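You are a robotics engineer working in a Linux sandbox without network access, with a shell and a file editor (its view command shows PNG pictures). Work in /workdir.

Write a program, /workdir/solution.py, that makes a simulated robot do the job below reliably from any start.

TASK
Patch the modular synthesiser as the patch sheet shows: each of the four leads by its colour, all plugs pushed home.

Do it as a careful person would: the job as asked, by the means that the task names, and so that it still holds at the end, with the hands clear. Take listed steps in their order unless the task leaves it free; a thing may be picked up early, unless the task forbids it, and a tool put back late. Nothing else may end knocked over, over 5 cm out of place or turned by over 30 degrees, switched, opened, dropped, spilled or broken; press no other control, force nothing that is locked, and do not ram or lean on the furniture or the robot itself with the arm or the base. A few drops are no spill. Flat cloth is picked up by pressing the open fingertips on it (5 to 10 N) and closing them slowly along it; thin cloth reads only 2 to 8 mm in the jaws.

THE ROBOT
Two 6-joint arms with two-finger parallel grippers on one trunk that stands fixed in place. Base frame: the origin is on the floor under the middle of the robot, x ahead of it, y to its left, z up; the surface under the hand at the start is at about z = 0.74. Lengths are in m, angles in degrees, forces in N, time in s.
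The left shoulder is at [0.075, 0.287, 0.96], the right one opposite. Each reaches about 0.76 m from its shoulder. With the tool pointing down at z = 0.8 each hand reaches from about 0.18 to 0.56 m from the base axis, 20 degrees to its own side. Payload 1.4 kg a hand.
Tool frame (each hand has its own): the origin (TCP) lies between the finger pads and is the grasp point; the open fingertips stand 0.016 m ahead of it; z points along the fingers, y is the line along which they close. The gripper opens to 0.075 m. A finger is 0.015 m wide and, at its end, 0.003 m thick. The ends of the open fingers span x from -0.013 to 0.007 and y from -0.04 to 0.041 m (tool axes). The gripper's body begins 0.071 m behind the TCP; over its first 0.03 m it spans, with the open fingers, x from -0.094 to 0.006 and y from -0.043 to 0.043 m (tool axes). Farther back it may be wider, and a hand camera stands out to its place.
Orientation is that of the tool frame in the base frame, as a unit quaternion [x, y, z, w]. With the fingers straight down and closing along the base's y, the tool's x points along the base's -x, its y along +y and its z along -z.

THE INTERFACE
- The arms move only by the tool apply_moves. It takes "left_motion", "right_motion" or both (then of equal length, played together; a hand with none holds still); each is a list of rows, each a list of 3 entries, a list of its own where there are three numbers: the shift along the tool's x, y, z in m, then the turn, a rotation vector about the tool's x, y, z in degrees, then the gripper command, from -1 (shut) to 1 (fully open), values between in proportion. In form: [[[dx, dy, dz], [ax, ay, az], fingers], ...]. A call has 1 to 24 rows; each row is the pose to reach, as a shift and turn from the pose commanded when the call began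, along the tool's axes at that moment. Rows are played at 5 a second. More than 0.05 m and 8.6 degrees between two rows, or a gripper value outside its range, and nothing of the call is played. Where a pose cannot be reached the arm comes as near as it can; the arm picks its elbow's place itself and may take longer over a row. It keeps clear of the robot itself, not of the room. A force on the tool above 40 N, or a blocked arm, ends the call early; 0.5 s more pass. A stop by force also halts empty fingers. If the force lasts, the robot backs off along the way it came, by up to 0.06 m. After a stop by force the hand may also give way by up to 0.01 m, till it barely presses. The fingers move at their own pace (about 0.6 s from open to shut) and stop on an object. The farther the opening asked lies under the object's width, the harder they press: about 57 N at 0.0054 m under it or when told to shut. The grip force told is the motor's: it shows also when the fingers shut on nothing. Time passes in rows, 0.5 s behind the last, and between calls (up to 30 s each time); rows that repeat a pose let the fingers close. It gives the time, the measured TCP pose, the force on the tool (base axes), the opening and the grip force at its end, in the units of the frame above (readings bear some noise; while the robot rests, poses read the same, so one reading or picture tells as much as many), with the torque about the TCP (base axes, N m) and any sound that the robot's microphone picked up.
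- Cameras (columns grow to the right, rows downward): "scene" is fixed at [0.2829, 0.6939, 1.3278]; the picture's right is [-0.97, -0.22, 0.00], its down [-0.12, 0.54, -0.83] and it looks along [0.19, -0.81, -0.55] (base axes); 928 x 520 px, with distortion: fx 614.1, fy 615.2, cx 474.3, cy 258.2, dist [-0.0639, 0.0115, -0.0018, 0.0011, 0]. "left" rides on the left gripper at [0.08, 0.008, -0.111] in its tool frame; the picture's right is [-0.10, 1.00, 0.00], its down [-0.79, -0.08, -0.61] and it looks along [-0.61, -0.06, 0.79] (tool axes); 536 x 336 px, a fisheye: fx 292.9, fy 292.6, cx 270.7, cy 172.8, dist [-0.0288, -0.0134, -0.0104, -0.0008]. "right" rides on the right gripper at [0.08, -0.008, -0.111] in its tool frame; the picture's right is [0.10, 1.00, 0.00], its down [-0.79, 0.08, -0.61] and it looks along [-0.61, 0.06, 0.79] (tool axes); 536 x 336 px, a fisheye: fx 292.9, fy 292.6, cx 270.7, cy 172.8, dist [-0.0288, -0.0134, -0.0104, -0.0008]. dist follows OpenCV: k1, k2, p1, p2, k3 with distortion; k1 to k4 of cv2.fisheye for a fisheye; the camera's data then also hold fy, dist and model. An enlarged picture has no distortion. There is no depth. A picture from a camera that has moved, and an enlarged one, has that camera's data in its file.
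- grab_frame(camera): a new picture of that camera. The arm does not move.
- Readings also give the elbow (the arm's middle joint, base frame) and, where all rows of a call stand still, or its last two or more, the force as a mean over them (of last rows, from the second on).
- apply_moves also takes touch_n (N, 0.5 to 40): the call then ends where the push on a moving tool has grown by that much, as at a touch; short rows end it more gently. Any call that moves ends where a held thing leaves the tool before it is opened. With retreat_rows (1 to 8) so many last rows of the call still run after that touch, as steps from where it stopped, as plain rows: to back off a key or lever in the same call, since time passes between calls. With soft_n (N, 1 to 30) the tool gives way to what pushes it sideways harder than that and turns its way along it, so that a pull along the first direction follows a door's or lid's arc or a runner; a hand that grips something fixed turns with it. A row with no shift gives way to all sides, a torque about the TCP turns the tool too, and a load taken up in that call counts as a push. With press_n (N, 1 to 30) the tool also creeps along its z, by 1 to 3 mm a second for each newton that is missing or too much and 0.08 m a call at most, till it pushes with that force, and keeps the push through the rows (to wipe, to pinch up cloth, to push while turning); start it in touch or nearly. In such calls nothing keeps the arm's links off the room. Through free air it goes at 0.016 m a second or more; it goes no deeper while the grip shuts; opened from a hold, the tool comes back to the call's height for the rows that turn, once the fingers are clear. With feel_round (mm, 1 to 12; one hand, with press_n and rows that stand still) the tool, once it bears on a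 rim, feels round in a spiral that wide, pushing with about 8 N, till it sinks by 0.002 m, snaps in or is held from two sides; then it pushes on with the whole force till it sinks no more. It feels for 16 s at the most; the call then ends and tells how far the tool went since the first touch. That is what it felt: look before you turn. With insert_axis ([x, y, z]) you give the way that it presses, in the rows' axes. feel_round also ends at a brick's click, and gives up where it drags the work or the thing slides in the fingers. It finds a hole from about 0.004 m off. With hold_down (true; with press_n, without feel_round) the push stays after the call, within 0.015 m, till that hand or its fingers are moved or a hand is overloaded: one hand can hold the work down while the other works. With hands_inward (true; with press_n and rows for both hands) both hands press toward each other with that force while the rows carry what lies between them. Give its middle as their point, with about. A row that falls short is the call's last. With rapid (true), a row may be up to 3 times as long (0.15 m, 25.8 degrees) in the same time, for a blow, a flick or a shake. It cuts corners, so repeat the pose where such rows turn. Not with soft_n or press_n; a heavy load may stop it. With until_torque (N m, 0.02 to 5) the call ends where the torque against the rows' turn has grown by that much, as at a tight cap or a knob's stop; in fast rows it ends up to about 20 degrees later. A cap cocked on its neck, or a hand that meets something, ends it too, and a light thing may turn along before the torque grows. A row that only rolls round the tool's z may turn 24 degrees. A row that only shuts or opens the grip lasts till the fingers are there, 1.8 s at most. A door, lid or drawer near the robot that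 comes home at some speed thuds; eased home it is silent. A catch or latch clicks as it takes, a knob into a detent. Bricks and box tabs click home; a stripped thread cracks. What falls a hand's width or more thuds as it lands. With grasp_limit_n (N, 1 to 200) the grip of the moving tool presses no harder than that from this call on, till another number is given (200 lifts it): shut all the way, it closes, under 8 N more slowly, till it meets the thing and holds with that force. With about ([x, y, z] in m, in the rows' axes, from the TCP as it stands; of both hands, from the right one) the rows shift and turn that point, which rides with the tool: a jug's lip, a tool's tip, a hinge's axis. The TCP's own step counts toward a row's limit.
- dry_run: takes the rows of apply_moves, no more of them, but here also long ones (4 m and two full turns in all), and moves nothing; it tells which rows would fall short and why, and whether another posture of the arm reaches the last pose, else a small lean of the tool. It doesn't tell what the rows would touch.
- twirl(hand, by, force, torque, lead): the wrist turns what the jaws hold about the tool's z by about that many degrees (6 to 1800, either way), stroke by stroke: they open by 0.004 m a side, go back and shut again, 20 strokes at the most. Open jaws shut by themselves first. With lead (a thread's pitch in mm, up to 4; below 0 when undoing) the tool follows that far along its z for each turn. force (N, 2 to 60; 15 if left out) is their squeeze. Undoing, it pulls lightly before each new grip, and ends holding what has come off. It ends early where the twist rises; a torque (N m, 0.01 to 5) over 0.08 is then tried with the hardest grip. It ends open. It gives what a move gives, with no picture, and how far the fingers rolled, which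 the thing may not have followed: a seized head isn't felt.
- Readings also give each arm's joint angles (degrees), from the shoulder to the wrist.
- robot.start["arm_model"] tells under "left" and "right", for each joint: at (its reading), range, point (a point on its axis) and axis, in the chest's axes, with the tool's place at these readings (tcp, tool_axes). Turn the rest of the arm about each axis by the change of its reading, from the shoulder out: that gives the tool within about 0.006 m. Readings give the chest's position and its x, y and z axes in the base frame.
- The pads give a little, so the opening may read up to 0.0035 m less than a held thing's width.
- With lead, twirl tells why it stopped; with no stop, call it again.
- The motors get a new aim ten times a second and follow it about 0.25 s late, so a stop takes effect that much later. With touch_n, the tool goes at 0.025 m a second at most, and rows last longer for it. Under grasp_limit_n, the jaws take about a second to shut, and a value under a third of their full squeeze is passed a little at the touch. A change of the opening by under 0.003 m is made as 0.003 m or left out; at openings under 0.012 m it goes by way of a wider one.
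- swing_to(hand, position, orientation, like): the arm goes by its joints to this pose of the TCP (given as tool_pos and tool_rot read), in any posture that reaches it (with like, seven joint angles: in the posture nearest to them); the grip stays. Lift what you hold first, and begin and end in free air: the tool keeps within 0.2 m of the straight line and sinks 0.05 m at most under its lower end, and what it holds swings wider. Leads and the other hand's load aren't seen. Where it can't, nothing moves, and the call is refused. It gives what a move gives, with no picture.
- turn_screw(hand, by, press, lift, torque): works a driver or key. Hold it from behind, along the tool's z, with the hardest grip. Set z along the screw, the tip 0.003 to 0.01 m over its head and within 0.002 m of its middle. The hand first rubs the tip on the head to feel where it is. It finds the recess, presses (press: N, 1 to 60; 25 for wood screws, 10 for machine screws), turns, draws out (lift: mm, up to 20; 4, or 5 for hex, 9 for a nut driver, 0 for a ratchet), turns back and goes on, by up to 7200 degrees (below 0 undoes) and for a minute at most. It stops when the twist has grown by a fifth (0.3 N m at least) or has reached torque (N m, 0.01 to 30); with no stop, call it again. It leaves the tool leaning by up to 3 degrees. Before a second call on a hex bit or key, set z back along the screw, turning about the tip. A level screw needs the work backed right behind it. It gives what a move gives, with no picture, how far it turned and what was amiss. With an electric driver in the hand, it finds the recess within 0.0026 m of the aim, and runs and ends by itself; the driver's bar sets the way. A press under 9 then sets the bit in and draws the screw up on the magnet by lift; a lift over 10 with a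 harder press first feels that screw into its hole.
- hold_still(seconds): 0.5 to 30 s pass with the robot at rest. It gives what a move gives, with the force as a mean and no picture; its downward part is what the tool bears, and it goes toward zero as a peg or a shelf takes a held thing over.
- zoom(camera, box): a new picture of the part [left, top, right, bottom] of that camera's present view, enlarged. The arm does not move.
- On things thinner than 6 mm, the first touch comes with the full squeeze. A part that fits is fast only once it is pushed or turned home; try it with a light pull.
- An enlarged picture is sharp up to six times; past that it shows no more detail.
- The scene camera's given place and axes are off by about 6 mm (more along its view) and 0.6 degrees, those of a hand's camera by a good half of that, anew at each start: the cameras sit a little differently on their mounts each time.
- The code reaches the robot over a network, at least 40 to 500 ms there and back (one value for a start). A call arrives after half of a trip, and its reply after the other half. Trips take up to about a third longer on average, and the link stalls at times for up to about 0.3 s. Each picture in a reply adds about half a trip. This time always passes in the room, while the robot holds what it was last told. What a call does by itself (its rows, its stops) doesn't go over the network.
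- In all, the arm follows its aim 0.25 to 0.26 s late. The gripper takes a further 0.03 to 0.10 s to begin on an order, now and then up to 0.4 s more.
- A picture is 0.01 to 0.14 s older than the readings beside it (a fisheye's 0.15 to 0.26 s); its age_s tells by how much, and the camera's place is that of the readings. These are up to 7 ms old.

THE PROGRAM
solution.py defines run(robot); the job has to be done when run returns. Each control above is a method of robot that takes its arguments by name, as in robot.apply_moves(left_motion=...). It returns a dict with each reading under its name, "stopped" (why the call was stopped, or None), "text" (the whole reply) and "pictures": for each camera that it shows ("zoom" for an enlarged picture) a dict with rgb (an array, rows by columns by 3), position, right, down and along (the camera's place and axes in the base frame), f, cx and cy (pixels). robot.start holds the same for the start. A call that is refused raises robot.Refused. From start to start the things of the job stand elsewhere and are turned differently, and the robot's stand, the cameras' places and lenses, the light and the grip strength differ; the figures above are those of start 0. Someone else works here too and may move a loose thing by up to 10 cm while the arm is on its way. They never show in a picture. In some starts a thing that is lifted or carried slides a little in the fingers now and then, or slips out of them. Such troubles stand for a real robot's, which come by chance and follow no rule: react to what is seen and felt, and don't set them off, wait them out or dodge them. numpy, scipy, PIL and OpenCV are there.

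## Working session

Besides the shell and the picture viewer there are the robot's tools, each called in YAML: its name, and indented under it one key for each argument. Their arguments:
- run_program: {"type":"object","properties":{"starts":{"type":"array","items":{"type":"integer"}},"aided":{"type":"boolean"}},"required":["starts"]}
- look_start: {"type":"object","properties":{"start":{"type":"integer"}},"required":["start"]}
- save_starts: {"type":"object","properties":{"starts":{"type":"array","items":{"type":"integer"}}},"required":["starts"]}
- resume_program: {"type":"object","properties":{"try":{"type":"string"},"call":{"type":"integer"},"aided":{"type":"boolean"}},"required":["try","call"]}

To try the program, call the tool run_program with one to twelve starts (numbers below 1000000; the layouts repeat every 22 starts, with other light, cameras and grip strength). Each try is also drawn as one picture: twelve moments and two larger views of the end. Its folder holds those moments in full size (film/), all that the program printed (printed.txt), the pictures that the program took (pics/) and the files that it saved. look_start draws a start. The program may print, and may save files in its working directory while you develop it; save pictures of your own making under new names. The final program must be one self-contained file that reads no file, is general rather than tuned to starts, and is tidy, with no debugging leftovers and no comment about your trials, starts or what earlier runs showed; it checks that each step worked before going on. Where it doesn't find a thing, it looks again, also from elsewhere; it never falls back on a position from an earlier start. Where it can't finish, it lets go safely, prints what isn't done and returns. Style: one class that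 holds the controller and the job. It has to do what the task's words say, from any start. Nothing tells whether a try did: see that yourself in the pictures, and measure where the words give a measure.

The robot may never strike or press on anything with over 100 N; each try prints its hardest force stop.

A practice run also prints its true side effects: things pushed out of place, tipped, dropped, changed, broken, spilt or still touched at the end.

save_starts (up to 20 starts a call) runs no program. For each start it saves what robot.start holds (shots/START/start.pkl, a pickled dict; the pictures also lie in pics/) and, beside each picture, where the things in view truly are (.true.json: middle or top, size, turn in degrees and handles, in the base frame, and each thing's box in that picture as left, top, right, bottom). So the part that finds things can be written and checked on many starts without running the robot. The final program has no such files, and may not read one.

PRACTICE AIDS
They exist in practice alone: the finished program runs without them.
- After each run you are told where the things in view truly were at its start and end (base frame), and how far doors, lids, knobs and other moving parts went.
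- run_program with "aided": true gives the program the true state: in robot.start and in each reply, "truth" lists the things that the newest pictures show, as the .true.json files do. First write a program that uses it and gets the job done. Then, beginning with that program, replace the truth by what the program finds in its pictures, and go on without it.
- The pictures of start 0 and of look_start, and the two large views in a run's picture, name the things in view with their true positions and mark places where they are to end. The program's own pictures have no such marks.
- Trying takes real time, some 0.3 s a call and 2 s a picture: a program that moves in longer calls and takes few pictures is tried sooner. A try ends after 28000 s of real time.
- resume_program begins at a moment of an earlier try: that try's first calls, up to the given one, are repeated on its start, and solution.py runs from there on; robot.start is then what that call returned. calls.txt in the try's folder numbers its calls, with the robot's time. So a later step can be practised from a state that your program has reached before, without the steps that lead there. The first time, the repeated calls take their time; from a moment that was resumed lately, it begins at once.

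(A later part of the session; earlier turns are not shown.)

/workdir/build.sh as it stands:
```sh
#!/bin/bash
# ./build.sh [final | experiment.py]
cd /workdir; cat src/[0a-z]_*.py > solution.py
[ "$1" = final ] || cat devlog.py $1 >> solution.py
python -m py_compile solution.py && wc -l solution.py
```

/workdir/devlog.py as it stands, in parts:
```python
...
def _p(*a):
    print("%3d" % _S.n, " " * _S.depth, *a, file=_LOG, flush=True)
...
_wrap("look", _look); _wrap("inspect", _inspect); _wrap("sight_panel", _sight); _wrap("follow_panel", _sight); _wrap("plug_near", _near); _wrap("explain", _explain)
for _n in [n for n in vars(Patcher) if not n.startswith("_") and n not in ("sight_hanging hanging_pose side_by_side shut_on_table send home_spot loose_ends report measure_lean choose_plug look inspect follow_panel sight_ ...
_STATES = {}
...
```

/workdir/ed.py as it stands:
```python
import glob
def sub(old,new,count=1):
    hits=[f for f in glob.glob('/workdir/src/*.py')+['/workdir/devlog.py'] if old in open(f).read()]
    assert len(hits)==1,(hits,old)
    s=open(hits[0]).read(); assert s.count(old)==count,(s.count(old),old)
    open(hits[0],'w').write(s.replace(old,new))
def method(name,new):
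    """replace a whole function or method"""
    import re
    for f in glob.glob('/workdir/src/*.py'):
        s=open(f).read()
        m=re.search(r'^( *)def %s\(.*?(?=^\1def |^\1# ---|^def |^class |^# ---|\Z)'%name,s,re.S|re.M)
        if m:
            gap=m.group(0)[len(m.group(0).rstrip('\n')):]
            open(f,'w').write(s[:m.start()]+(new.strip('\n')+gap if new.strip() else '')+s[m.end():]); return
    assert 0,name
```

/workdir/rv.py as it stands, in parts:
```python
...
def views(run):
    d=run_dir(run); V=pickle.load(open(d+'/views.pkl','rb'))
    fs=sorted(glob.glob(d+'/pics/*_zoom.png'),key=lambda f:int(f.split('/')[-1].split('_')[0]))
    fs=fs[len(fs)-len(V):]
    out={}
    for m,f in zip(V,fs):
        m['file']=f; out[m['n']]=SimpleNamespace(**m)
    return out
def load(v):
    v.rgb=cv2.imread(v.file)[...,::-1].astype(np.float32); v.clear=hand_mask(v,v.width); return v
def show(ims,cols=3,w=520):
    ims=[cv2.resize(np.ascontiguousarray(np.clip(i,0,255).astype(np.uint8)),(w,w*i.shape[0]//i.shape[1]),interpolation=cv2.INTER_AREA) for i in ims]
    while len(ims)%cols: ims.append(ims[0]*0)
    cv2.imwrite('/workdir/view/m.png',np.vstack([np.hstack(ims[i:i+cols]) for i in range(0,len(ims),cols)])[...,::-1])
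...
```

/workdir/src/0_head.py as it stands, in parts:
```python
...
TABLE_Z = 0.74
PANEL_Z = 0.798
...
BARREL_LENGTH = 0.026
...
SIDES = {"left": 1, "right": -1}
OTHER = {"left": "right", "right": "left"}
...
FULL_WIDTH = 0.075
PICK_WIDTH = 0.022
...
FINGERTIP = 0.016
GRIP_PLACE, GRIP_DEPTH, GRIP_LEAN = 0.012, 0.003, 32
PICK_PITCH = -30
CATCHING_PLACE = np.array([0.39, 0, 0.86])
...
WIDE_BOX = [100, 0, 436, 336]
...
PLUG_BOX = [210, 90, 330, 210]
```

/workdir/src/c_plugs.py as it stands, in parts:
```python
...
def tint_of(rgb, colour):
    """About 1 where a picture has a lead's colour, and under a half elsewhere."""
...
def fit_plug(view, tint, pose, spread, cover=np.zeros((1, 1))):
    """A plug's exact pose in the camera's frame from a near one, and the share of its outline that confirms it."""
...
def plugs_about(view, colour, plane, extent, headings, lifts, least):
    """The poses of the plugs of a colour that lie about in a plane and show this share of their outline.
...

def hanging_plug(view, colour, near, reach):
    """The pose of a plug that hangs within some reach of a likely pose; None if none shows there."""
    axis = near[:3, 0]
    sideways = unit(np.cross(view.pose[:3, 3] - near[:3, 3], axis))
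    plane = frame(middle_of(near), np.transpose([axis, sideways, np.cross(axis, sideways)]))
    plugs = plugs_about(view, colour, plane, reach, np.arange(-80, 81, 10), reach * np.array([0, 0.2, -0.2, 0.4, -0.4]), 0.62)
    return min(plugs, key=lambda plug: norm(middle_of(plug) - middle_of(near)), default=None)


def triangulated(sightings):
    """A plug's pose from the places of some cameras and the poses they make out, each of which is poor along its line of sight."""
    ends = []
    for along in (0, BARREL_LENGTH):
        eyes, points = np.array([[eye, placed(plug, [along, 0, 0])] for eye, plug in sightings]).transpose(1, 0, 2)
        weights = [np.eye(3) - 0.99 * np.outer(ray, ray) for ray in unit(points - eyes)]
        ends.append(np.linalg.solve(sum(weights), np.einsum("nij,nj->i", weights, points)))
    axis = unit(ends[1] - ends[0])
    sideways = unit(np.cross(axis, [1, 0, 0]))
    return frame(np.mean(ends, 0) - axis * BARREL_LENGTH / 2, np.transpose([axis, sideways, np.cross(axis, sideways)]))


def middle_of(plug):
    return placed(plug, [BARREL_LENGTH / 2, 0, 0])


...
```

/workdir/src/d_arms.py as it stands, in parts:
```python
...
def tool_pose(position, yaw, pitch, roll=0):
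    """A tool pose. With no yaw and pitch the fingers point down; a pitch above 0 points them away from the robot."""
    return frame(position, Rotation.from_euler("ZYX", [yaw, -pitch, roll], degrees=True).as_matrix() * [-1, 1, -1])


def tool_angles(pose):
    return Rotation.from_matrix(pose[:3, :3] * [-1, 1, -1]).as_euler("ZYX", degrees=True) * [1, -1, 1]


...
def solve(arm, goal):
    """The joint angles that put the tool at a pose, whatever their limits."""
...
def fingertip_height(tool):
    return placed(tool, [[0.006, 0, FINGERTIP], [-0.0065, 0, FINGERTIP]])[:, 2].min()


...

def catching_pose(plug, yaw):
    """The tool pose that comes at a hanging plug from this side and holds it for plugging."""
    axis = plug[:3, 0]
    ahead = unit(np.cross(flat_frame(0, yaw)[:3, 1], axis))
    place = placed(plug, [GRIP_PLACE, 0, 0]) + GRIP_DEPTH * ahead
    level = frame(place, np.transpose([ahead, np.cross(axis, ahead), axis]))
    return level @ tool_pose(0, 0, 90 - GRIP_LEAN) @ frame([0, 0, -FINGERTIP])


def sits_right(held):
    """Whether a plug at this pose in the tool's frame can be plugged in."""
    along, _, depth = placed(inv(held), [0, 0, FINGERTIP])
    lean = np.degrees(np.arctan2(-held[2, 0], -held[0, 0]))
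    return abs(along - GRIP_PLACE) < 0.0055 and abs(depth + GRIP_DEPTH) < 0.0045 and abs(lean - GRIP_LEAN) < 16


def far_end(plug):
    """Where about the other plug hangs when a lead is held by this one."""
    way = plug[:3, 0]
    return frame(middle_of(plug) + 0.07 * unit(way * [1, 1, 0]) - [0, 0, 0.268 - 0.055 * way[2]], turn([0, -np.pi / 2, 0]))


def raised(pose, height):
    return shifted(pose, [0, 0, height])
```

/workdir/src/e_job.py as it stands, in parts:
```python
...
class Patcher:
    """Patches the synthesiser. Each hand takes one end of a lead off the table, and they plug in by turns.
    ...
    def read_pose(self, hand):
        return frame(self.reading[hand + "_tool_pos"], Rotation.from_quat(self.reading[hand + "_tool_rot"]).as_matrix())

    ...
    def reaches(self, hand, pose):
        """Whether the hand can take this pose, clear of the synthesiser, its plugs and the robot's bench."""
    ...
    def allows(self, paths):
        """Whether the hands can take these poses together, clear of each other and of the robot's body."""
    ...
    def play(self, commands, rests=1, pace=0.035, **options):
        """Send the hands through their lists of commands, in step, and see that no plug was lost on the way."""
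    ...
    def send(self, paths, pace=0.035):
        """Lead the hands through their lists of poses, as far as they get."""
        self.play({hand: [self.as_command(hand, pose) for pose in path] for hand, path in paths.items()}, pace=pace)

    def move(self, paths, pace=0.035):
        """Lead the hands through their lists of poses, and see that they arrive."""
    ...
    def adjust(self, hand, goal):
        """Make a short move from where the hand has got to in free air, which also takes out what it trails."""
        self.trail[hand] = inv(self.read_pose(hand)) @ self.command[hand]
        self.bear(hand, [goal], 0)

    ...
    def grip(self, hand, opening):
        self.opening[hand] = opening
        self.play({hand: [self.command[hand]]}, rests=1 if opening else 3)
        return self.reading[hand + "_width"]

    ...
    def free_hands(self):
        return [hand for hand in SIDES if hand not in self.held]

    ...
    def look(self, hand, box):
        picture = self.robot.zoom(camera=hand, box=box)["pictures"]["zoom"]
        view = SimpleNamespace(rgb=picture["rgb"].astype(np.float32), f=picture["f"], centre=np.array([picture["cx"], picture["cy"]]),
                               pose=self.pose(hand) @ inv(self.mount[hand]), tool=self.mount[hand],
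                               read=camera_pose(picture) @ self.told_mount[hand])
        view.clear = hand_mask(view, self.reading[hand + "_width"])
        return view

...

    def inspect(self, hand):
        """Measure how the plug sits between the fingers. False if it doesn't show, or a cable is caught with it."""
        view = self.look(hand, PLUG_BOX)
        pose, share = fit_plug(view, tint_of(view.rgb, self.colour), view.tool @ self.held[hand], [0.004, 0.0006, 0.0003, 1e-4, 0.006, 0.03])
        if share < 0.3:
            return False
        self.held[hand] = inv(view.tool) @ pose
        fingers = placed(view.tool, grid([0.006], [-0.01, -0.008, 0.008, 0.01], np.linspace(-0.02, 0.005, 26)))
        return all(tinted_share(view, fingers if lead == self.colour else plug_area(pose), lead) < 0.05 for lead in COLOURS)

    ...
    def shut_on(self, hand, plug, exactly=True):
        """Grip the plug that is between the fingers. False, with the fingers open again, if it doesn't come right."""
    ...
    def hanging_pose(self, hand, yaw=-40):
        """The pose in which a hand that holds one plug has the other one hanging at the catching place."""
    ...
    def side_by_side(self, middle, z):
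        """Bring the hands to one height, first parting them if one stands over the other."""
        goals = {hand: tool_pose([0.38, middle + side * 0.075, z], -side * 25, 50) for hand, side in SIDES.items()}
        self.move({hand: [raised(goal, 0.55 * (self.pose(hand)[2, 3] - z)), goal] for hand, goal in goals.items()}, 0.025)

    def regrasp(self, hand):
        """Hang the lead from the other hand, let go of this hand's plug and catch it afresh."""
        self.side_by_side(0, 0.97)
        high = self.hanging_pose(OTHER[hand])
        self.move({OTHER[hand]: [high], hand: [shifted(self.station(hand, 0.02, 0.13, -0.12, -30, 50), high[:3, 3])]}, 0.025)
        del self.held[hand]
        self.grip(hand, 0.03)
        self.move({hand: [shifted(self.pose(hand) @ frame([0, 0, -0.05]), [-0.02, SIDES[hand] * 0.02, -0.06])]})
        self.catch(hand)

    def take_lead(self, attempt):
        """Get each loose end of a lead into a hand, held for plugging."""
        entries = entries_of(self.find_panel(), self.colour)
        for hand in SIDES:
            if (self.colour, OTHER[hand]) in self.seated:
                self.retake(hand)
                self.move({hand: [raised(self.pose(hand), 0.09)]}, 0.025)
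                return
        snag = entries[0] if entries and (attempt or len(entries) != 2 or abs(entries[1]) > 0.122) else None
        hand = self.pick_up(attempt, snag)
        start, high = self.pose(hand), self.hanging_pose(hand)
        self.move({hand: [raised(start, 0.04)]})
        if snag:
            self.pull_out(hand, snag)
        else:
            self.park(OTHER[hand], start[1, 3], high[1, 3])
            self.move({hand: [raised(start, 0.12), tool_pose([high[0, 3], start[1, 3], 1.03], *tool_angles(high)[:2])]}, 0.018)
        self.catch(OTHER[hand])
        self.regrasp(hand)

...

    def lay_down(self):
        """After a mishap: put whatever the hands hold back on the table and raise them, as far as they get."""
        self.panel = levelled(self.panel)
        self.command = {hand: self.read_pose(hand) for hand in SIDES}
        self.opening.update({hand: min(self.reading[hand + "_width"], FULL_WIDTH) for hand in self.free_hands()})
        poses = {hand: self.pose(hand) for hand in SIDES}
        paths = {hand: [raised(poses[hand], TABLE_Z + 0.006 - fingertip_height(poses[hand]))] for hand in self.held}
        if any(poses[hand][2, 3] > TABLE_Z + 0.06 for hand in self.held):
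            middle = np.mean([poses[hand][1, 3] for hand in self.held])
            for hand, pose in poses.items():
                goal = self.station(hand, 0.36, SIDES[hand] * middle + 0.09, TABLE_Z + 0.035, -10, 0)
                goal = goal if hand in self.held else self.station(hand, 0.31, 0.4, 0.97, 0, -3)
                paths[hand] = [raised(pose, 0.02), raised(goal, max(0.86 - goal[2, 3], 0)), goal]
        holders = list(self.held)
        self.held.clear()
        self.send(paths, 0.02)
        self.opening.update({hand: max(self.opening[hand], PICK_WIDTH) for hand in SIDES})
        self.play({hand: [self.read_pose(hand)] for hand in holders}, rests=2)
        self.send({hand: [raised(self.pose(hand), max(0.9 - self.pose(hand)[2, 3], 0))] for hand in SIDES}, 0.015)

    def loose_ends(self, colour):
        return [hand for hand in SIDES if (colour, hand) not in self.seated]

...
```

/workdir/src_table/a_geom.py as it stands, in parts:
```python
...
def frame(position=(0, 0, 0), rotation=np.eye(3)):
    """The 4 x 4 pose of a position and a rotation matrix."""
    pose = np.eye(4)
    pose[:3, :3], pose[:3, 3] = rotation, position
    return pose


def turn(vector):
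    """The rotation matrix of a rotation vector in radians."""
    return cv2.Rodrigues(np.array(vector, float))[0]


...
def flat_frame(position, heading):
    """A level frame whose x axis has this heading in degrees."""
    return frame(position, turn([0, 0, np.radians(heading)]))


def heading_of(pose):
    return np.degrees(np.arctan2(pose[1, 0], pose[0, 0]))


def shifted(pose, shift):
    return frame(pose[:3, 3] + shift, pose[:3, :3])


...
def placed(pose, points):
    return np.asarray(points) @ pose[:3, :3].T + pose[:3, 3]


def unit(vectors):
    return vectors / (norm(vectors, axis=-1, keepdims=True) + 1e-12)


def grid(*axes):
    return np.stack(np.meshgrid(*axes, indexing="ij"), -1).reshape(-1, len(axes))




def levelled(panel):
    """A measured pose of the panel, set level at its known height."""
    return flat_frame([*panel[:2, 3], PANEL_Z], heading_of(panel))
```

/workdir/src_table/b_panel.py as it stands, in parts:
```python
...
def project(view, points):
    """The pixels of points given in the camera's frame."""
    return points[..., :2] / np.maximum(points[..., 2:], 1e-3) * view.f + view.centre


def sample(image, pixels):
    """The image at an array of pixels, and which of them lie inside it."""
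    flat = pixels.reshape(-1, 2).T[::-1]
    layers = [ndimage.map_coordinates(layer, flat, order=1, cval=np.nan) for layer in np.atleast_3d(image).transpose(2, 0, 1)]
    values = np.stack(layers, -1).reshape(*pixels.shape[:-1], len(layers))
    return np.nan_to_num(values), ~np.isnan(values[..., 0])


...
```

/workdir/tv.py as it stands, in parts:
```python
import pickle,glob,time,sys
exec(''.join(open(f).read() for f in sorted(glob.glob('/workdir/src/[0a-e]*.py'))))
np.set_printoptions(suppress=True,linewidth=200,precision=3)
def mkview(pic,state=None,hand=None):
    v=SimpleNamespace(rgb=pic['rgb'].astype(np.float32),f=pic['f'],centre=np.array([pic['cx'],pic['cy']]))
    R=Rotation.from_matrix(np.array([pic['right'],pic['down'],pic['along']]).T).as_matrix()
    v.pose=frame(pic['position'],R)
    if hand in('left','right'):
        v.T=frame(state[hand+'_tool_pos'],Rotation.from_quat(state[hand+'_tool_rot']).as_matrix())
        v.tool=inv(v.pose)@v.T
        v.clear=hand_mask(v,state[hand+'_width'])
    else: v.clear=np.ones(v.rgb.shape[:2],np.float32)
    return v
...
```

View /workdir/view/m.png

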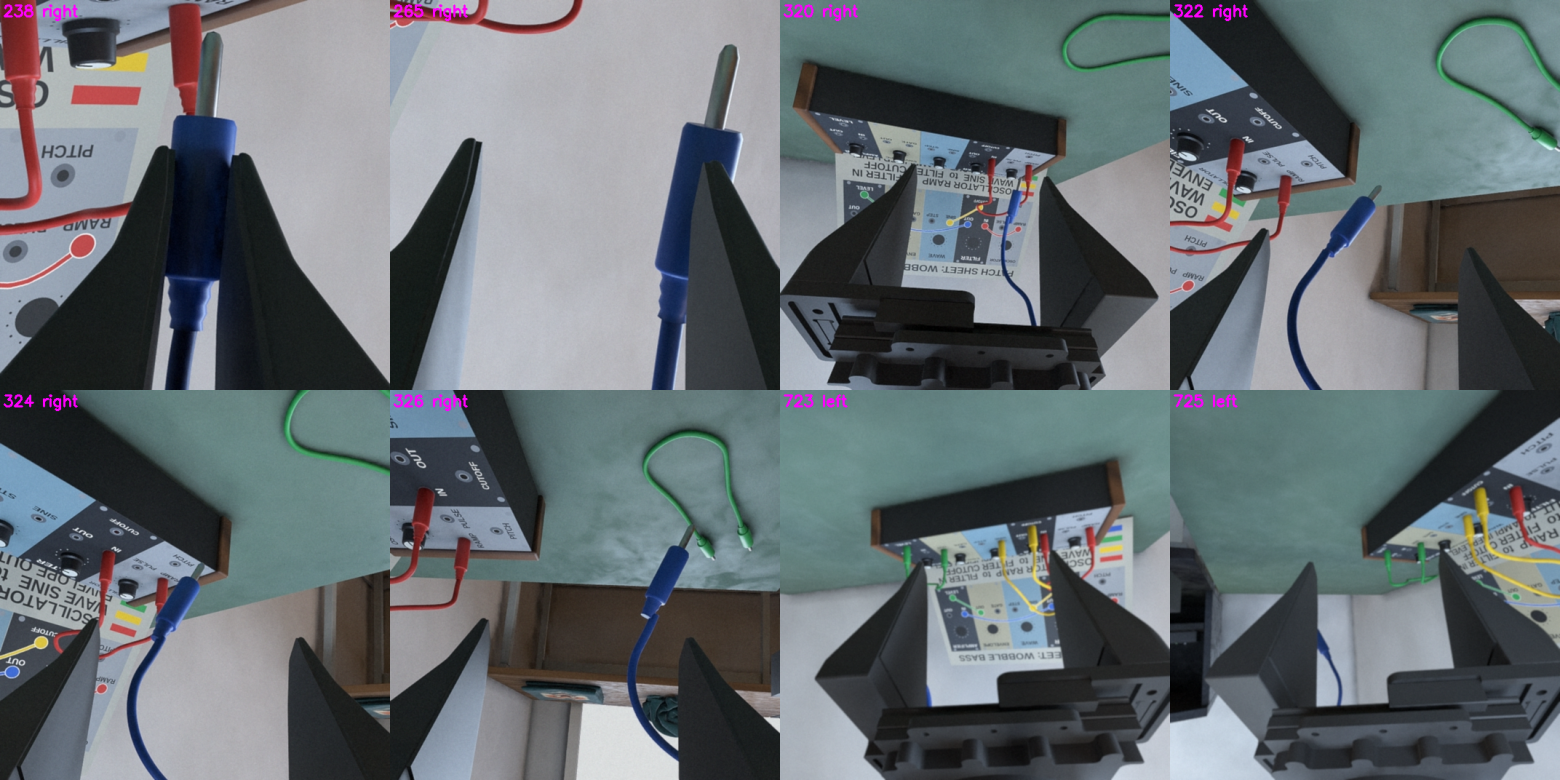

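```bash
cd /workdir && cat > t39.py <<'E'
exec(open('rv.py').read().split("if __name__")[0])
np.set_printoptions(precision=0)
def shape(vs,colour,plug):
    out=[]
    for h in np.arange(0.03,0.2,0.02):
        P=grid(np.arange(-0.08,0.08,0.002),np.arange(-0.08,0.08,0.002),[h])+plug
        hit=np.zeros(len(P)); miss=np.zeros(len(P))
        for v in vs:
            px=project(v,placed(inv(v.pose),P)); c=sample(v.clear,px)[0][:,0]>0.5
            t=sample(cv2.dilate(tint_of(v.rgb,colour),np.ones((5,5))),px)[0][:,0]>0.55
            hit+=t; miss+=c&~t
        ok=(hit>=2)&(miss==0)
        out.append('%4d %4d'%tuple((P[ok].mean(0)-plug)[:2]*1e3) if ok.any() else '    -    ')
    return ' | '.join(out)
for run,sets in (('029',((41,43,45),(68,70,72),(95,97,99))),('030',((46,48),(64,66),(94,96),(109,111),(197,199),(243,245),(320,322,324)))):
    V=views(run)
    for ns in sets:
        vs=[load(V[n]) for n in ns]; v=vs[0]
        T=min([t for t in v.truth if t['name']==v.colour+' patch plug'],key=lambda t:t['centre'][2])
        print(ns[0],v.hand[0],T['tilt'],shape(vs,v.colour,np.array(T['centre'])))
E
python t39.py
```

```text
41 l 9    4   -1 |    8   -2 |   15   -4 |   26   -6 |   42   -6 |   61  -11 |     -     |     -     |     -    
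68 r 11  -19  -16 |   14   -1 |   21   -2 |   43   -3 |     -     |     -     |     -     |     -     |     -    
95 r 8    6   -1 |    9    0 |   15    0 |   27   -1 |   41   -2 |     -     |     -     |     -     |     -    
46 r 10    8    1 |   32   43 |   16    5 |     -     |     -     |     -     |     -     |     -     |     -    
64 l 19    2    0 |    4   -2 |    2   -9 |    5  -24 |     -     |     -     |     -     |     -     |     -    
94 l 22   12   -4 |   14   -7 |    9  -13 |    6  -25 |     -     |     -     |     -     |     -     |     -    
109 l 20   11    5 |   14    6 |   12    5 |   23  -11 |     -     |     -     |     -     |     -     |     -    
197 r 8    1   -5 |    1   -8 |    1  -13 |    2  -22 |     -     |     -     |     -     |     -     |     -    
243 r 10    0   -4 |    0   -6 |   -4  -11 |   -7  -20 |     -     |     -     |     -     |     -     |     -    
320 r 21   75   18 |   75   16 |   70   15 |   43   14 |     -     |     -     |     -     |     -     |     -    
```

```bash
cd /workdir && cat > t40.py <<'E'
exec(open('rv.py').read().split("if __name__")[0])
V=views(sys.argv[1])
for n in V:
    if any(int(a.split('-')[0])<=n<=int(a.split('-')[1]) for a in sys.argv[2:]):
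        v=V[n]; print(n,v.hand[0],[(np.round(np.array(t['centre'])*1e3).astype(int).tolist(),t['tilt'],t['yaw']+90) for t in v.truth if t['name']==v.colour+' patch plug'])
E
python t40.py 030 63-72 300-339 432-447 585-600 722-745
```

```text
64 l [([387, 38, 850], 19, 202.0), ([332, -45, 1069], 40, 103.0)]
66 l [([378, 32, 848], 21, 204.0), ([332, -45, 1069], 40, 103.0)]
70 l [([378, 32, 848], 21, 204.0), ([332, -45, 1069], 40, 103.0)]
72 l [([382, 29, 847], 21, 200.0), ([332, -45, 1069], 40, 103.0)]
302 l [([441, 46, 1159], 144, 13.0), ([401, -7, 874], 54, 180.0)]
304 l [([441, 46, 1159], 144, 13.0), ([401, -7, 874], 54, 180.0)]
308 l [([441, 47, 1159], 144, 13.0), ([401, -7, 874], 54, 180.0)]
310 l [([441, 47, 1159], 144, 13.0), ([402, -7, 874], 53, 176.0)]
313 l [([441, 47, 1159], 144, 14.0), ([401, -6, 875], 51, 175.0)]
320 r [([403, 46, 874], 21, 100.0), ([335, 46, 1065], 55, 157.0)]
322 r [([386, 8, 889], 31, 48.0), ([335, 46, 1065], 55, 157.0)]
324 r [([376, 12, 885], 27, 30.0), ([335, 46, 1065], 55, 157.0)]
326 r [([356, 7, 871], 25, 108.0), ([335, 46, 1065], 55, 157.0)]
328 r [([346, 41, 871], 29, 121.0), ([335, 45, 1065], 55, 157.0)]
331 r [([341, 45, 866], 29, 122.0), ([335, 45, 1065], 55, 157.0)]
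333 r [([228, -8, 881], 43, 143.0), ([334, 45, 1065], 55, 156.0)]
335 r [([222, 40, 882], 40, 123.0), ([331, 47, 1064], 56, 156.0)]
337 r [([258, -25, 880], 34, 161.0), ([331, 47, 1064], 56, 156.0)]
339 r [([279, 121, 886], 38, 81.0), ([331, 48, 1064], 56, 156.0)]
435 r [([332, 46, 1067], 41, 262.0), ([391, -37, 844], 18, 158.0)]
437 r [([332, 46, 1067], 41, 262.0), ([380, -30, 842], 20, 155.0)]
441 r [([332, 46, 1067], 41, 262.0), ([380, -30, 842], 20, 155.0)]
443 r [([332, 46, 1067], 41, 262.0), ([386, -24, 838], 20, 160.0)]
585 r [([332, 44, 1092], 66, -39.0), ([379, -26, 861], 9, 94.0)]
588 r [([332, 44, 1092], 66, -39.0), ([380, -26, 861], 9, 96.0)]
595 l [([373, 32, 845], 20, 217.0), ([337, -41, 1065], 37, 95.0)]
597 l [([375, 33, 845], 20, 216.0), ([337, -41, 1065], 37, 95.0)]
723 l [([349, -74, 930], 31, 142.0), ([336, -40, 1112], 86, 210.0)]
725 l [([350, -74, 930], 31, 142.0), ([336, -40, 1112], 86, 210.0)]
727 l [([350, -74, 930], 31, 142.0), ([336, -40, 1112], 86, 210.0)]
729 l [([350, -74, 930], 31, 142.0), ([336, -40, 1112], 86, 210.0)]
731 l [([350, -74, 931], 31, 142.0), ([336, -40, 1112], 86, 210.0)]
734 l [([350, -73, 931], 31, 143.0), ([336, -40, 1112], 86, 210.0)]
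736 l [([350, -73, 931], 31, 143.0), ([336, -40, 1112], 86, 210.0)]
738 l [([350, -73, 931], 31, 143.0), ([336, -40, 1112], 86, 210.0)]
740 l [([350, -73, 931], 31, 143.0), ([336, -40, 1112], 86, 210.0)]
742 l [([350, -73, 931], 31, 143.0), ([336, -40, 1112], 86, 210.0)]
745 l [([333, -51, 929], 27, 97.0), ([320, -8, 1105], 78, 163.0)]
```

```bash
cd /workdir && cat > /tmp/p.py <<'E'
from ed import *
sub("GRIP_LEAN = 0.012, 0.003, 32","GRIP_LEAN = 0.012, 0.0025, 27")
method("hanging_plug", '''
def hanging_plug(view, colour, near, reach):
    """The pose of a plug that hangs within some reach of a likely pose; None if none shows there."""
    axis = near[:3, 0]
    sideways = unit(np.cross(view.pose[:3, 3] - near[:3, 3], axis))
    facing = frame(middle_of(near), np.transpose([axis, sideways, np.cross(axis, sideways)]))
    for lean, nearer in grid([0, 0.6, -0.6], reach * np.array([0, 0.3, -0.3, 0.6, -0.6])):
        plane = shifted(facing @ frame(0, turn([0, lean, 0])), nearer * unit(view.pose[:3, 3] - facing[:3, 3]))
        plugs = plugs_about(view, colour, plane, reach, np.arange(-100, 101, 10), (0, 0.012, -0.012), 0.62)
        if plugs:
            return min(plugs, key=lambda plug: norm(middle_of(plug) - middle_of(near)))
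    return None


def cable_over(views, colour, plug):
    """Points on the cable over a hanging plug: those where two views show its colour and none shows another."""
    points = middle_of(plug) + grid(*[np.arange(-0.1, 0.1, 0.003)] * 2, np.arange(0.05, 0.18, 0.005))
    votes = np.zeros(len(points))
    for view in views:
        pixels = project(view, placed(inv(view.pose), points))
        tinted = sample(cv2.dilate(tint_of(view.rgb, colour), np.ones((7, 7))), pixels)[0][:, 0] > 0.55
        votes += np.where(tinted, 1, -9) * (sample(view.clear, pixels)[0][:, 0] > 0.5)
    return points[votes >= 2]
''')
method("triangulated", '''
def triangulated(sightings):
    """A plug's pose from views and the poses that they make out, each poor along its line of sight, and how far they disagree."""
    eyes = np.array([view.pose[:3, 3] for view, _ in sightings])
    ends = []
    for along in (0, BARREL_LENGTH):
        points = np.array([placed(plug, [along, 0, 0]) for _, plug in sightings])
        weights = np.array([np.eye(3) - 0.99 * np.outer(ray, ray) for ray in unit(points - eyes)])
        ends.append(np.linalg.solve(weights.sum(0), np.einsum("nij,nj->i", weights, points)))
    axis = unit(ends[1] - ends[0])
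    sideways = unit(np.cross(axis, [1, 0, 0]))
    pose = frame(np.mean(ends, 0) - axis * BARREL_LENGTH / 2, np.transpose([axis, sideways, np.cross(axis, sideways)]))
    return pose, norm(np.einsum("nij,nj->ni", weights, points - ends[1]), axis=1).max()
''')
method("catching_pose", '''
def catching_pose(plug, yaw, lean):
    """The tool pose that comes at a hanging plug with this heading and holds it for plugging, at this lean to the fingers' ends."""
    axis = plug[:3, 0]
    ahead = unit(np.cross(flat_frame(0, yaw)[:3, 1], axis))
    place = placed(plug, [GRIP_PLACE, 0, 0]) + GRIP_DEPTH * ahead
    level = frame(place, np.transpose([ahead, np.cross(axis, ahead), axis]))
    return level @ tool_pose(0, 0, 90 - lean) @ frame([0, 0, -FINGERTIP])


def backed(tool, distance):
    """A tool pose, drawn back along its camera's line of sight to the fingertips."""
    return tool @ frame(distance * np.array([0.53, 0, -0.85]))


def clearance(tool, points):
    """How far the nearest of some points stays from the sloping backs of the fingers, up to 0.02 m."""
    x, y, z = placed(inv(tool), points).T
    return np.min(np.maximum(0.7 * (z - FINGERTIP - x - 0.0052), np.abs(y) - 0.055), initial=0.02)
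''')
sub("abs(lean - GRIP_LEAN) < 16","-12 < lean - GRIP_LEAN < 20")
method("inspect", '''
    def inspect(self, hand):
        """Measure how far along its length the plug sits between the fingers. False if it doesn't show."""
        view = self.look(hand, PLUG_BOX)
        pose, share = fit_plug(view, tint_of(view.rgb, self.colour), view.tool @ self.held[hand], [0.004, 0.0006, 0.0003, 1e-4, 0.006, 0.03])
        if share > 0.3:
            self.held[hand] = inv(view.tool) @ pose
        return share > 0.3
''')
for name in "hanging_pose sight_hanging locate_hanging catching_yaw close_in".split(): method(name,"")
method("catch", '''
    def hanging_poses(self, hand):
        """Poses in which a hand that holds one plug has the other one hanging at the catching place, the best first."""
        poses = []
        for spin in (-110, -75, -40, 0, 40, 75, 110):
            tools = (self.station(hand, 0, 0, 0, -35, pitch) @ flat_frame(0, SIDES[hand] * spin) for pitch in range(20, 55, 3))
            tools = (shifted(tool, CATCHING_PLACE - middle_of(far_end(tool @ self.held[hand]))) for tool in tools)
            poses += islice((tool for tool in tools if self.reaches(hand, tool)), 1)
        return sorted(poses, key=lambda pose: (pose @ self.held[hand])[:2, 0] @ [-0.25, SIDES[hand]])

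    def sight_hanging(self, hand, plug, box, reach):
        view = self.look(hand, box)
        return view, hanging_plug(view, self.colour, plug, reach)

    def locate_hanging(self, hand):
        """Look at the hanging plug from several sides. Gives three sightings that agree, else none."""
        sightings, plug = [], far_end(self.pose(OTHER[hand]) @ self.held[OTHER[hand]])
        for yaw, higher in ((-85, 0), (-58, 0), (-32, 0), (-45, 0.06), (-70, 0.06), (-95, 0.03), (-58, -0.03)):
            place = middle_of(plug) + [0, 0, 0.05 + higher * (not sightings)]
            station = backed(shifted(self.station(hand, 0, 0, 0, yaw, 56), place), 0.11)
            if self.reaches(hand, station) and self.allows({hand: [station]}):
                self.send({hand: [station]})
                view, seen = self.sight_hanging(hand, plug, WIDE_BOX, 0.12)
                if seen is not None:
                    sightings = sightings[-2:] + [(view, seen)]
                    plug, disagreement = triangulated(sightings)
                    if len(sightings) == 3 and disagreement < 0.004:
                        return sightings
        return []

    def way_in(self, hand, sightings):
        """The heading and lean with which the hand gets to the hanging plug and does not push its cable; None if there is none."""
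        plug = triangulated(sightings)[0]
        cable = cable_over([view for view, _ in sightings], self.colour, plug)
        ways = grid(SIDES[hand] * np.arange(-110, 11, 10), [GRIP_LEAN, GRIP_LEAN - 6])
        gaps = np.array([clearance(catching_pose(plug, *way), cable) for way in ways])
        costs = np.abs(ways - [-45 * SIDES[hand], GRIP_LEAN]) @ [0.0001, 0.001] - gaps
        for index in np.argsort(costs):
            path = [backed(catching_pose(plug, *ways[index]), distance) for distance in (0.05, 0)]
            if gaps[index] > 0.003 and all(self.reaches(hand, pose) for pose in path) and self.allows({hand: path}):
                _p("way", ways[index], "gap", gaps[index], len(cable), cable[:, 2].max(initial=0) - plug[2, 3])
                return ways[index]
        return None

    def close_in(self, hand, sightings, way):
        """Bring the fingers round the hanging plug, looking again as they come, and grip it. False if that fails."""
        plug = triangulated(sightings)[0]
        self.opening[hand] = 0.05
        self.move({hand: [backed(catching_pose(plug, *way), distance) for distance in (0.09, 0.04)]}, 0.025)
        for distance, opening in ((0.018, 0.04), (0, 0.03)):
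            self.opening[hand] = opening
            self.adjust(hand, backed(catching_pose(plug, *way), distance))
            view, seen = self.sight_hanging(hand, plug, PLUG_BOX, 0.025)
            if seen is not None:
                plug = triangulated(sightings + 4 * [(view, seen)])[0]
        self.opening[hand] = 0.018
        self.adjust(hand, catching_pose(plug, *way))
        return self.shut_on(hand, plug)

    def withdraw(self, hand):
        """Open the fingers and take them back from a hanging lead, and out to the hand's own side."""
        self.opening[hand] = 0.05
        back = backed(self.pose(hand), 0.06)
        self.send({hand: [back, self.station(hand, 0.34, max(SIDES[hand] * back[1, 3] + 0.04, 0.16), 0.9, -60, 50)]}, 0.025)

    def catch(self, hand):
        """Take the plug that hangs from the other hand. If it hangs awkwardly, that hand turns the lead."""
        poses = self.hanging_poses(OTHER[hand])
        for pose in poses[:1] + poses[:5]:
            self.opening[hand] = FULL_WIDTH
            self.move({OTHER[hand]: [pose]}, 0.02)
            sightings = self.locate_hanging(hand)
            way = self.way_in(hand, sightings) if sightings else None
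            if way is not None and self.close_in(hand, sightings, way):
                return
            self.withdraw(hand)
        raise RuntimeError(f"the {hand} hand did not catch the hanging plug")
''')
method("regrasp", '''
    def regrasp(self, hand):
        """Hang the lead from the other hand, let go of this hand's plug and catch it afresh."""
        self.side_by_side(0, 0.97)
        high = self.hanging_poses(OTHER[hand])[0]
        self.move({OTHER[hand]: [high], hand: [shifted(self.station(hand, 0.01, 0.14, -0.12, -40, 50), high[:3, 3])]}, 0.025)
        del self.held[hand]
        self.grip(hand, 0.03)
        self.withdraw(hand)
        self.catch(hand)
''')
sub("self.hanging_pose(hand)\n","self.hanging_poses(hand)[0]\n")
sub("tool_pose([high[0, 3], start[1, 3], 1.03], *tool_angles(high)[:2])","tool_pose([high[0, 3], start[1, 3], 1.03], *tool_angles(high))")
method("lay_down", '''
    def lay_down(self):
        """After a mishap: part the hands, put whatever they hold back on the table and raise them, as far as they get."""
        self.panel = levelled(self.panel)
        self.command = {hand: self.read_pose(hand) for hand in SIDES}
        poses = {hand: self.pose(hand) for hand in SIDES}
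        for hand in self.free_hands():
            self.opening[hand] = np.clip(self.reading[hand + "_width"], PICK_WIDTH, FULL_WIDTH)
            clear = raised(poses[hand], max(0.9 - poses[hand][2, 3], 0))
            self.send({hand: [clear, shifted(clear, [0, SIDES[hand] * 0.1, 0]), self.station(hand, 0.31, 0.4, 0.97, 0, -3)]}, 0.025)
        paths = {hand: [raised(poses[hand], TABLE_Z + 0.006 - fingertip_height(poses[hand]))] for hand in self.held}
        if any(poses[hand][2, 3] > TABLE_Z + 0.06 for hand in self.held):
            middle = np.mean([poses[hand][1, 3] for hand in self.held])
            for hand in self.held:
                goal = self.station(hand, 0.34, SIDES[hand] * middle + 0.09, TABLE_Z + 0.035, -20, 10)
                paths[hand] = [raised(poses[hand], 0.02), raised(goal, 0.1), goal]
        self.held.clear()
        self.send(paths, 0.02)
        self.opening.update({hand: PICK_WIDTH for hand in paths})
        self.play({hand: [self.read_pose(hand)] for hand in paths}, rests=2)
        self.send({hand: [raised(self.pose(hand), max(0.9 - self.pose(hand)[2, 3], 0))] for hand in paths}, 0.015)
''')
sub('"sight_hanging hanging_pose ','"sight_hanging way_in withdraw hanging_poses ')
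E
PYTHONPATH=. python /tmp/p.py && ./build.sh && cat > t38.py <<'E'
exec(open('tv.py').read())
S=pickle.load(open('shots/0/start.pkl','rb'))
j=Patcher(SimpleNamespace(start=S)); j.panel=flat_frame([0.52,0,PANEL_Z],0)
for name,ax in (('fwd',[-1,0,0]),('back',[1,0,0]),('plug',[-0.89,0,-0.45])):
  for hand in SIDES:
    ax=np.array(ax); j.held[hand]=frame(np.array([0,0,0.012])-0.012*ax,np.transpose([ax,[0,1,0],np.cross(ax,[0,1,0])]))
    t=time.time(); P=j.hanging_poses(hand)
    print(name,hand,round(time.time()-t,2))
    for p in P[:5]: print('   ',p[:3,3].round(3),tool_angles(p).round(),'exit',round(heading_of(p@j.held[hand])),np.degrees(np.arcsin((p@j.held[hand])[2,0])).round(),np.degrees(solve(j.arms[hand],p)).round())
E
python t38.py; cat > t37.py <<'E'
exec(open('rv.py').read().split("if __name__")[0])
V=views('030')
np.set_printoptions(precision=1)
for n in (320,322,324,326,328,331,333,335,265,267,302,304,725):
    v=load(V[n])
    T=min([t for t in v.truth if t['name']==v.colour+' patch plug'],key=lambda t:t['centre'][2])
    near=frame([0.39,0,0.85],turn([0,-np.pi/2,0]))
    t0=time.time(); p=hanging_plug(v,v.colour,near,0.12)
    print(n,None if p is None else ((placed(p,[0.01,0,0])-T['centre'])*1e3,'tilt',np.degrees(p[:2,0]),T['tilt']),round(time.time()-t0,2))
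E
python t37.py
```

```text
1730 solution.py
fwd left 0.07
    [0.371 0.072 1.109] [-77.  17.  15.] exit -77 17.0 [ 41.  20.  51.  86.  92. -34.]
    [0.412 0.069 1.119] [-111.    7.   25.] exit -111 7.0 [ 40.  20.  51.  82.  92. -71.]
    [0.328 0.043 1.104] [-35.  23.   0.] exit -35 23.0 [44. 18. 54. 85. 94.  9.]
    [0.442 0.046 1.134] [-143.   -9.   25.] exit -143 -9.0 [  40.   26.   42.   86.   92. -106.]
    [ 0.315 -0.007  1.107] [  8.  20. -17.] exit 8 20.0 [48. 18. 56. 81. 95. 51.]
fwd right 0.06
    [ 0.371 -0.072  1.109] [ 77.  17. -15.] exit 77 17.0 [ 41.  21.  50.  86.  92. -34.]
    [ 0.412 -0.069  1.119] [111.   7. -25.] exit 111 7.0 [ 40.  21.  51.  82.  92. -71.]
    [ 0.328 -0.043  1.104] [35. 23.  0.] exit 35 23.0 [44. 18. 54. 85. 94.  9.]
    [ 0.442 -0.046  1.134] [143.  -9. -25.] exit 143 -9.0 [  40.   26.   42.   86.   92. -106.]
    [0.315 0.007 1.107] [-8. 20. 17.] exit -8 20.0 [48. 18. 56. 81. 95. 51.]
back left 0.21
    [0.406 0.071 1.119] [ 74.  -8. -22.] exit -106 8.0 [ 26.  15.  60.  82.  87. 102.]
    [0.437 0.051 1.133] [ 42.   8. -31.] exit -138 -8.0 [27. 25. 44. 79. 86. 68.]
    [0.453 0.02  1.152] [ 13.  30. -29.] exit -167 -30.0 [31. 37. 20. 82. 88. 37.]
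    [ 0.329 -0.04   1.117] [-143.   -9.   25.] exit 37 9.0 [ 62.  22.  53.  82. 101. -86.]
    [ 0.44  -0.035  1.166] [-35.  50.   0.] exit 145 -50.0 [43. 37. 21. 73. 96.  5.]
back right 0.2
    [ 0.406 -0.071  1.119] [-74.  -8.  22.] exit 106 8.0 [ 26.  15.  60.  82.  87. 102.]
    [ 0.437 -0.051  1.133] [-42.   8.  31.] exit 138 -8.0 [27. 25. 44. 79. 86. 68.]
    [ 0.453 -0.02   1.152] [-13.  30.  29.] exit 167 -30.0 [31. 37. 19. 83. 88. 37.]
    [0.329 0.04  1.117] [143.  -9. -25.] exit -37 9.0 [ 62.  22.  53.  82. 101. -86.]
    [0.44  0.035 1.166] [35. 50.  0.] exit -145 -50.0 [43. 37. 20. 73. 96.  5.]
plug left 0.05
    [0.38  0.073 1.09 ] [-77.  15.  13.] exit -85 41.0 [ 40.  23.  51.  86.  92. -35.]
    [0.424 0.062 1.098] [-111.    6.   22.] exit -123 30.0 [ 39.  25.  49.  83.  92. -71.]
    [0.329 0.043 1.086] [-35.  20.   0.] exit -35 47.0 [44. 20. 56. 84. 93.  9.]
    [0.45  0.034 1.111] [-143.   -9.   25.] exit -154 16.0 [  40.   26.   49.   79.   92. -105.]
    [ 0.318 -0.018  1.088] [  7.  17. -15.] exit 17 43.0 [48. 22. 54. 82. 95. 52.]
plug right 0.05
    [ 0.38  -0.073  1.09 ] [ 77.  15. -13.] exit 85 41.0 [ 40.  23.  51.  86.  92. -35.]
    [ 0.424 -0.062  1.098] [111.   6. -22.] exit 123 30.0 [ 39.  26.  48.  83.  92. -71.]
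    [ 0.329 -0.043  1.086] [35. 20. -0.] exit 35 47.0 [44. 20. 56. 84. 93.  9.]
    [ 0.45  -0.034  1.111] [143.  -9. -25.] exit 154 16.0 [  40.   26.   49.   79.   92. -105.]
    [0.318 0.018 1.088] [-7. 17. 15.] exit -17 43.0 [48. 22. 54. 82. 95. 52.]
320 (array([-8. , -3.2, 11.6]), 'tilt', array([  3.5, -14.3]), 21) 0.09
322 (array([ 3.9,  5.3, -0.9]), 'tilt', array([ 25.1, -16.4]), 31) 0.09
324 (array([5.6, 1. , 0.6]), 'tilt', array([ 13.1, -20.8]), 27) 0.1
326 (array([ 5.4, -1.2,  2.3]), 'tilt', array([22.6, -0.2]), 25) 0.1
328 (array([ 0.6, -3.9,  2.7]), 'tilt', array([17.7, -9. ]), 29) 0.1
331 (array([ 0.6, -2.4,  3.3]), 'tilt', array([ 15.8, -11.6]), 29) 0.1
333 None 0.22
335 None 0.23
265 None 0.27
267 None 0.5
302 (array([1.8, 2.8, 2.7]), 'tilt', array([ 8. , 35.2]), 54) 0.1
304 (array([-0.9,  6.7,  2. ]), 'tilt', array([44.9, 17.8]), 54) 0.1
725 None 0.22
```

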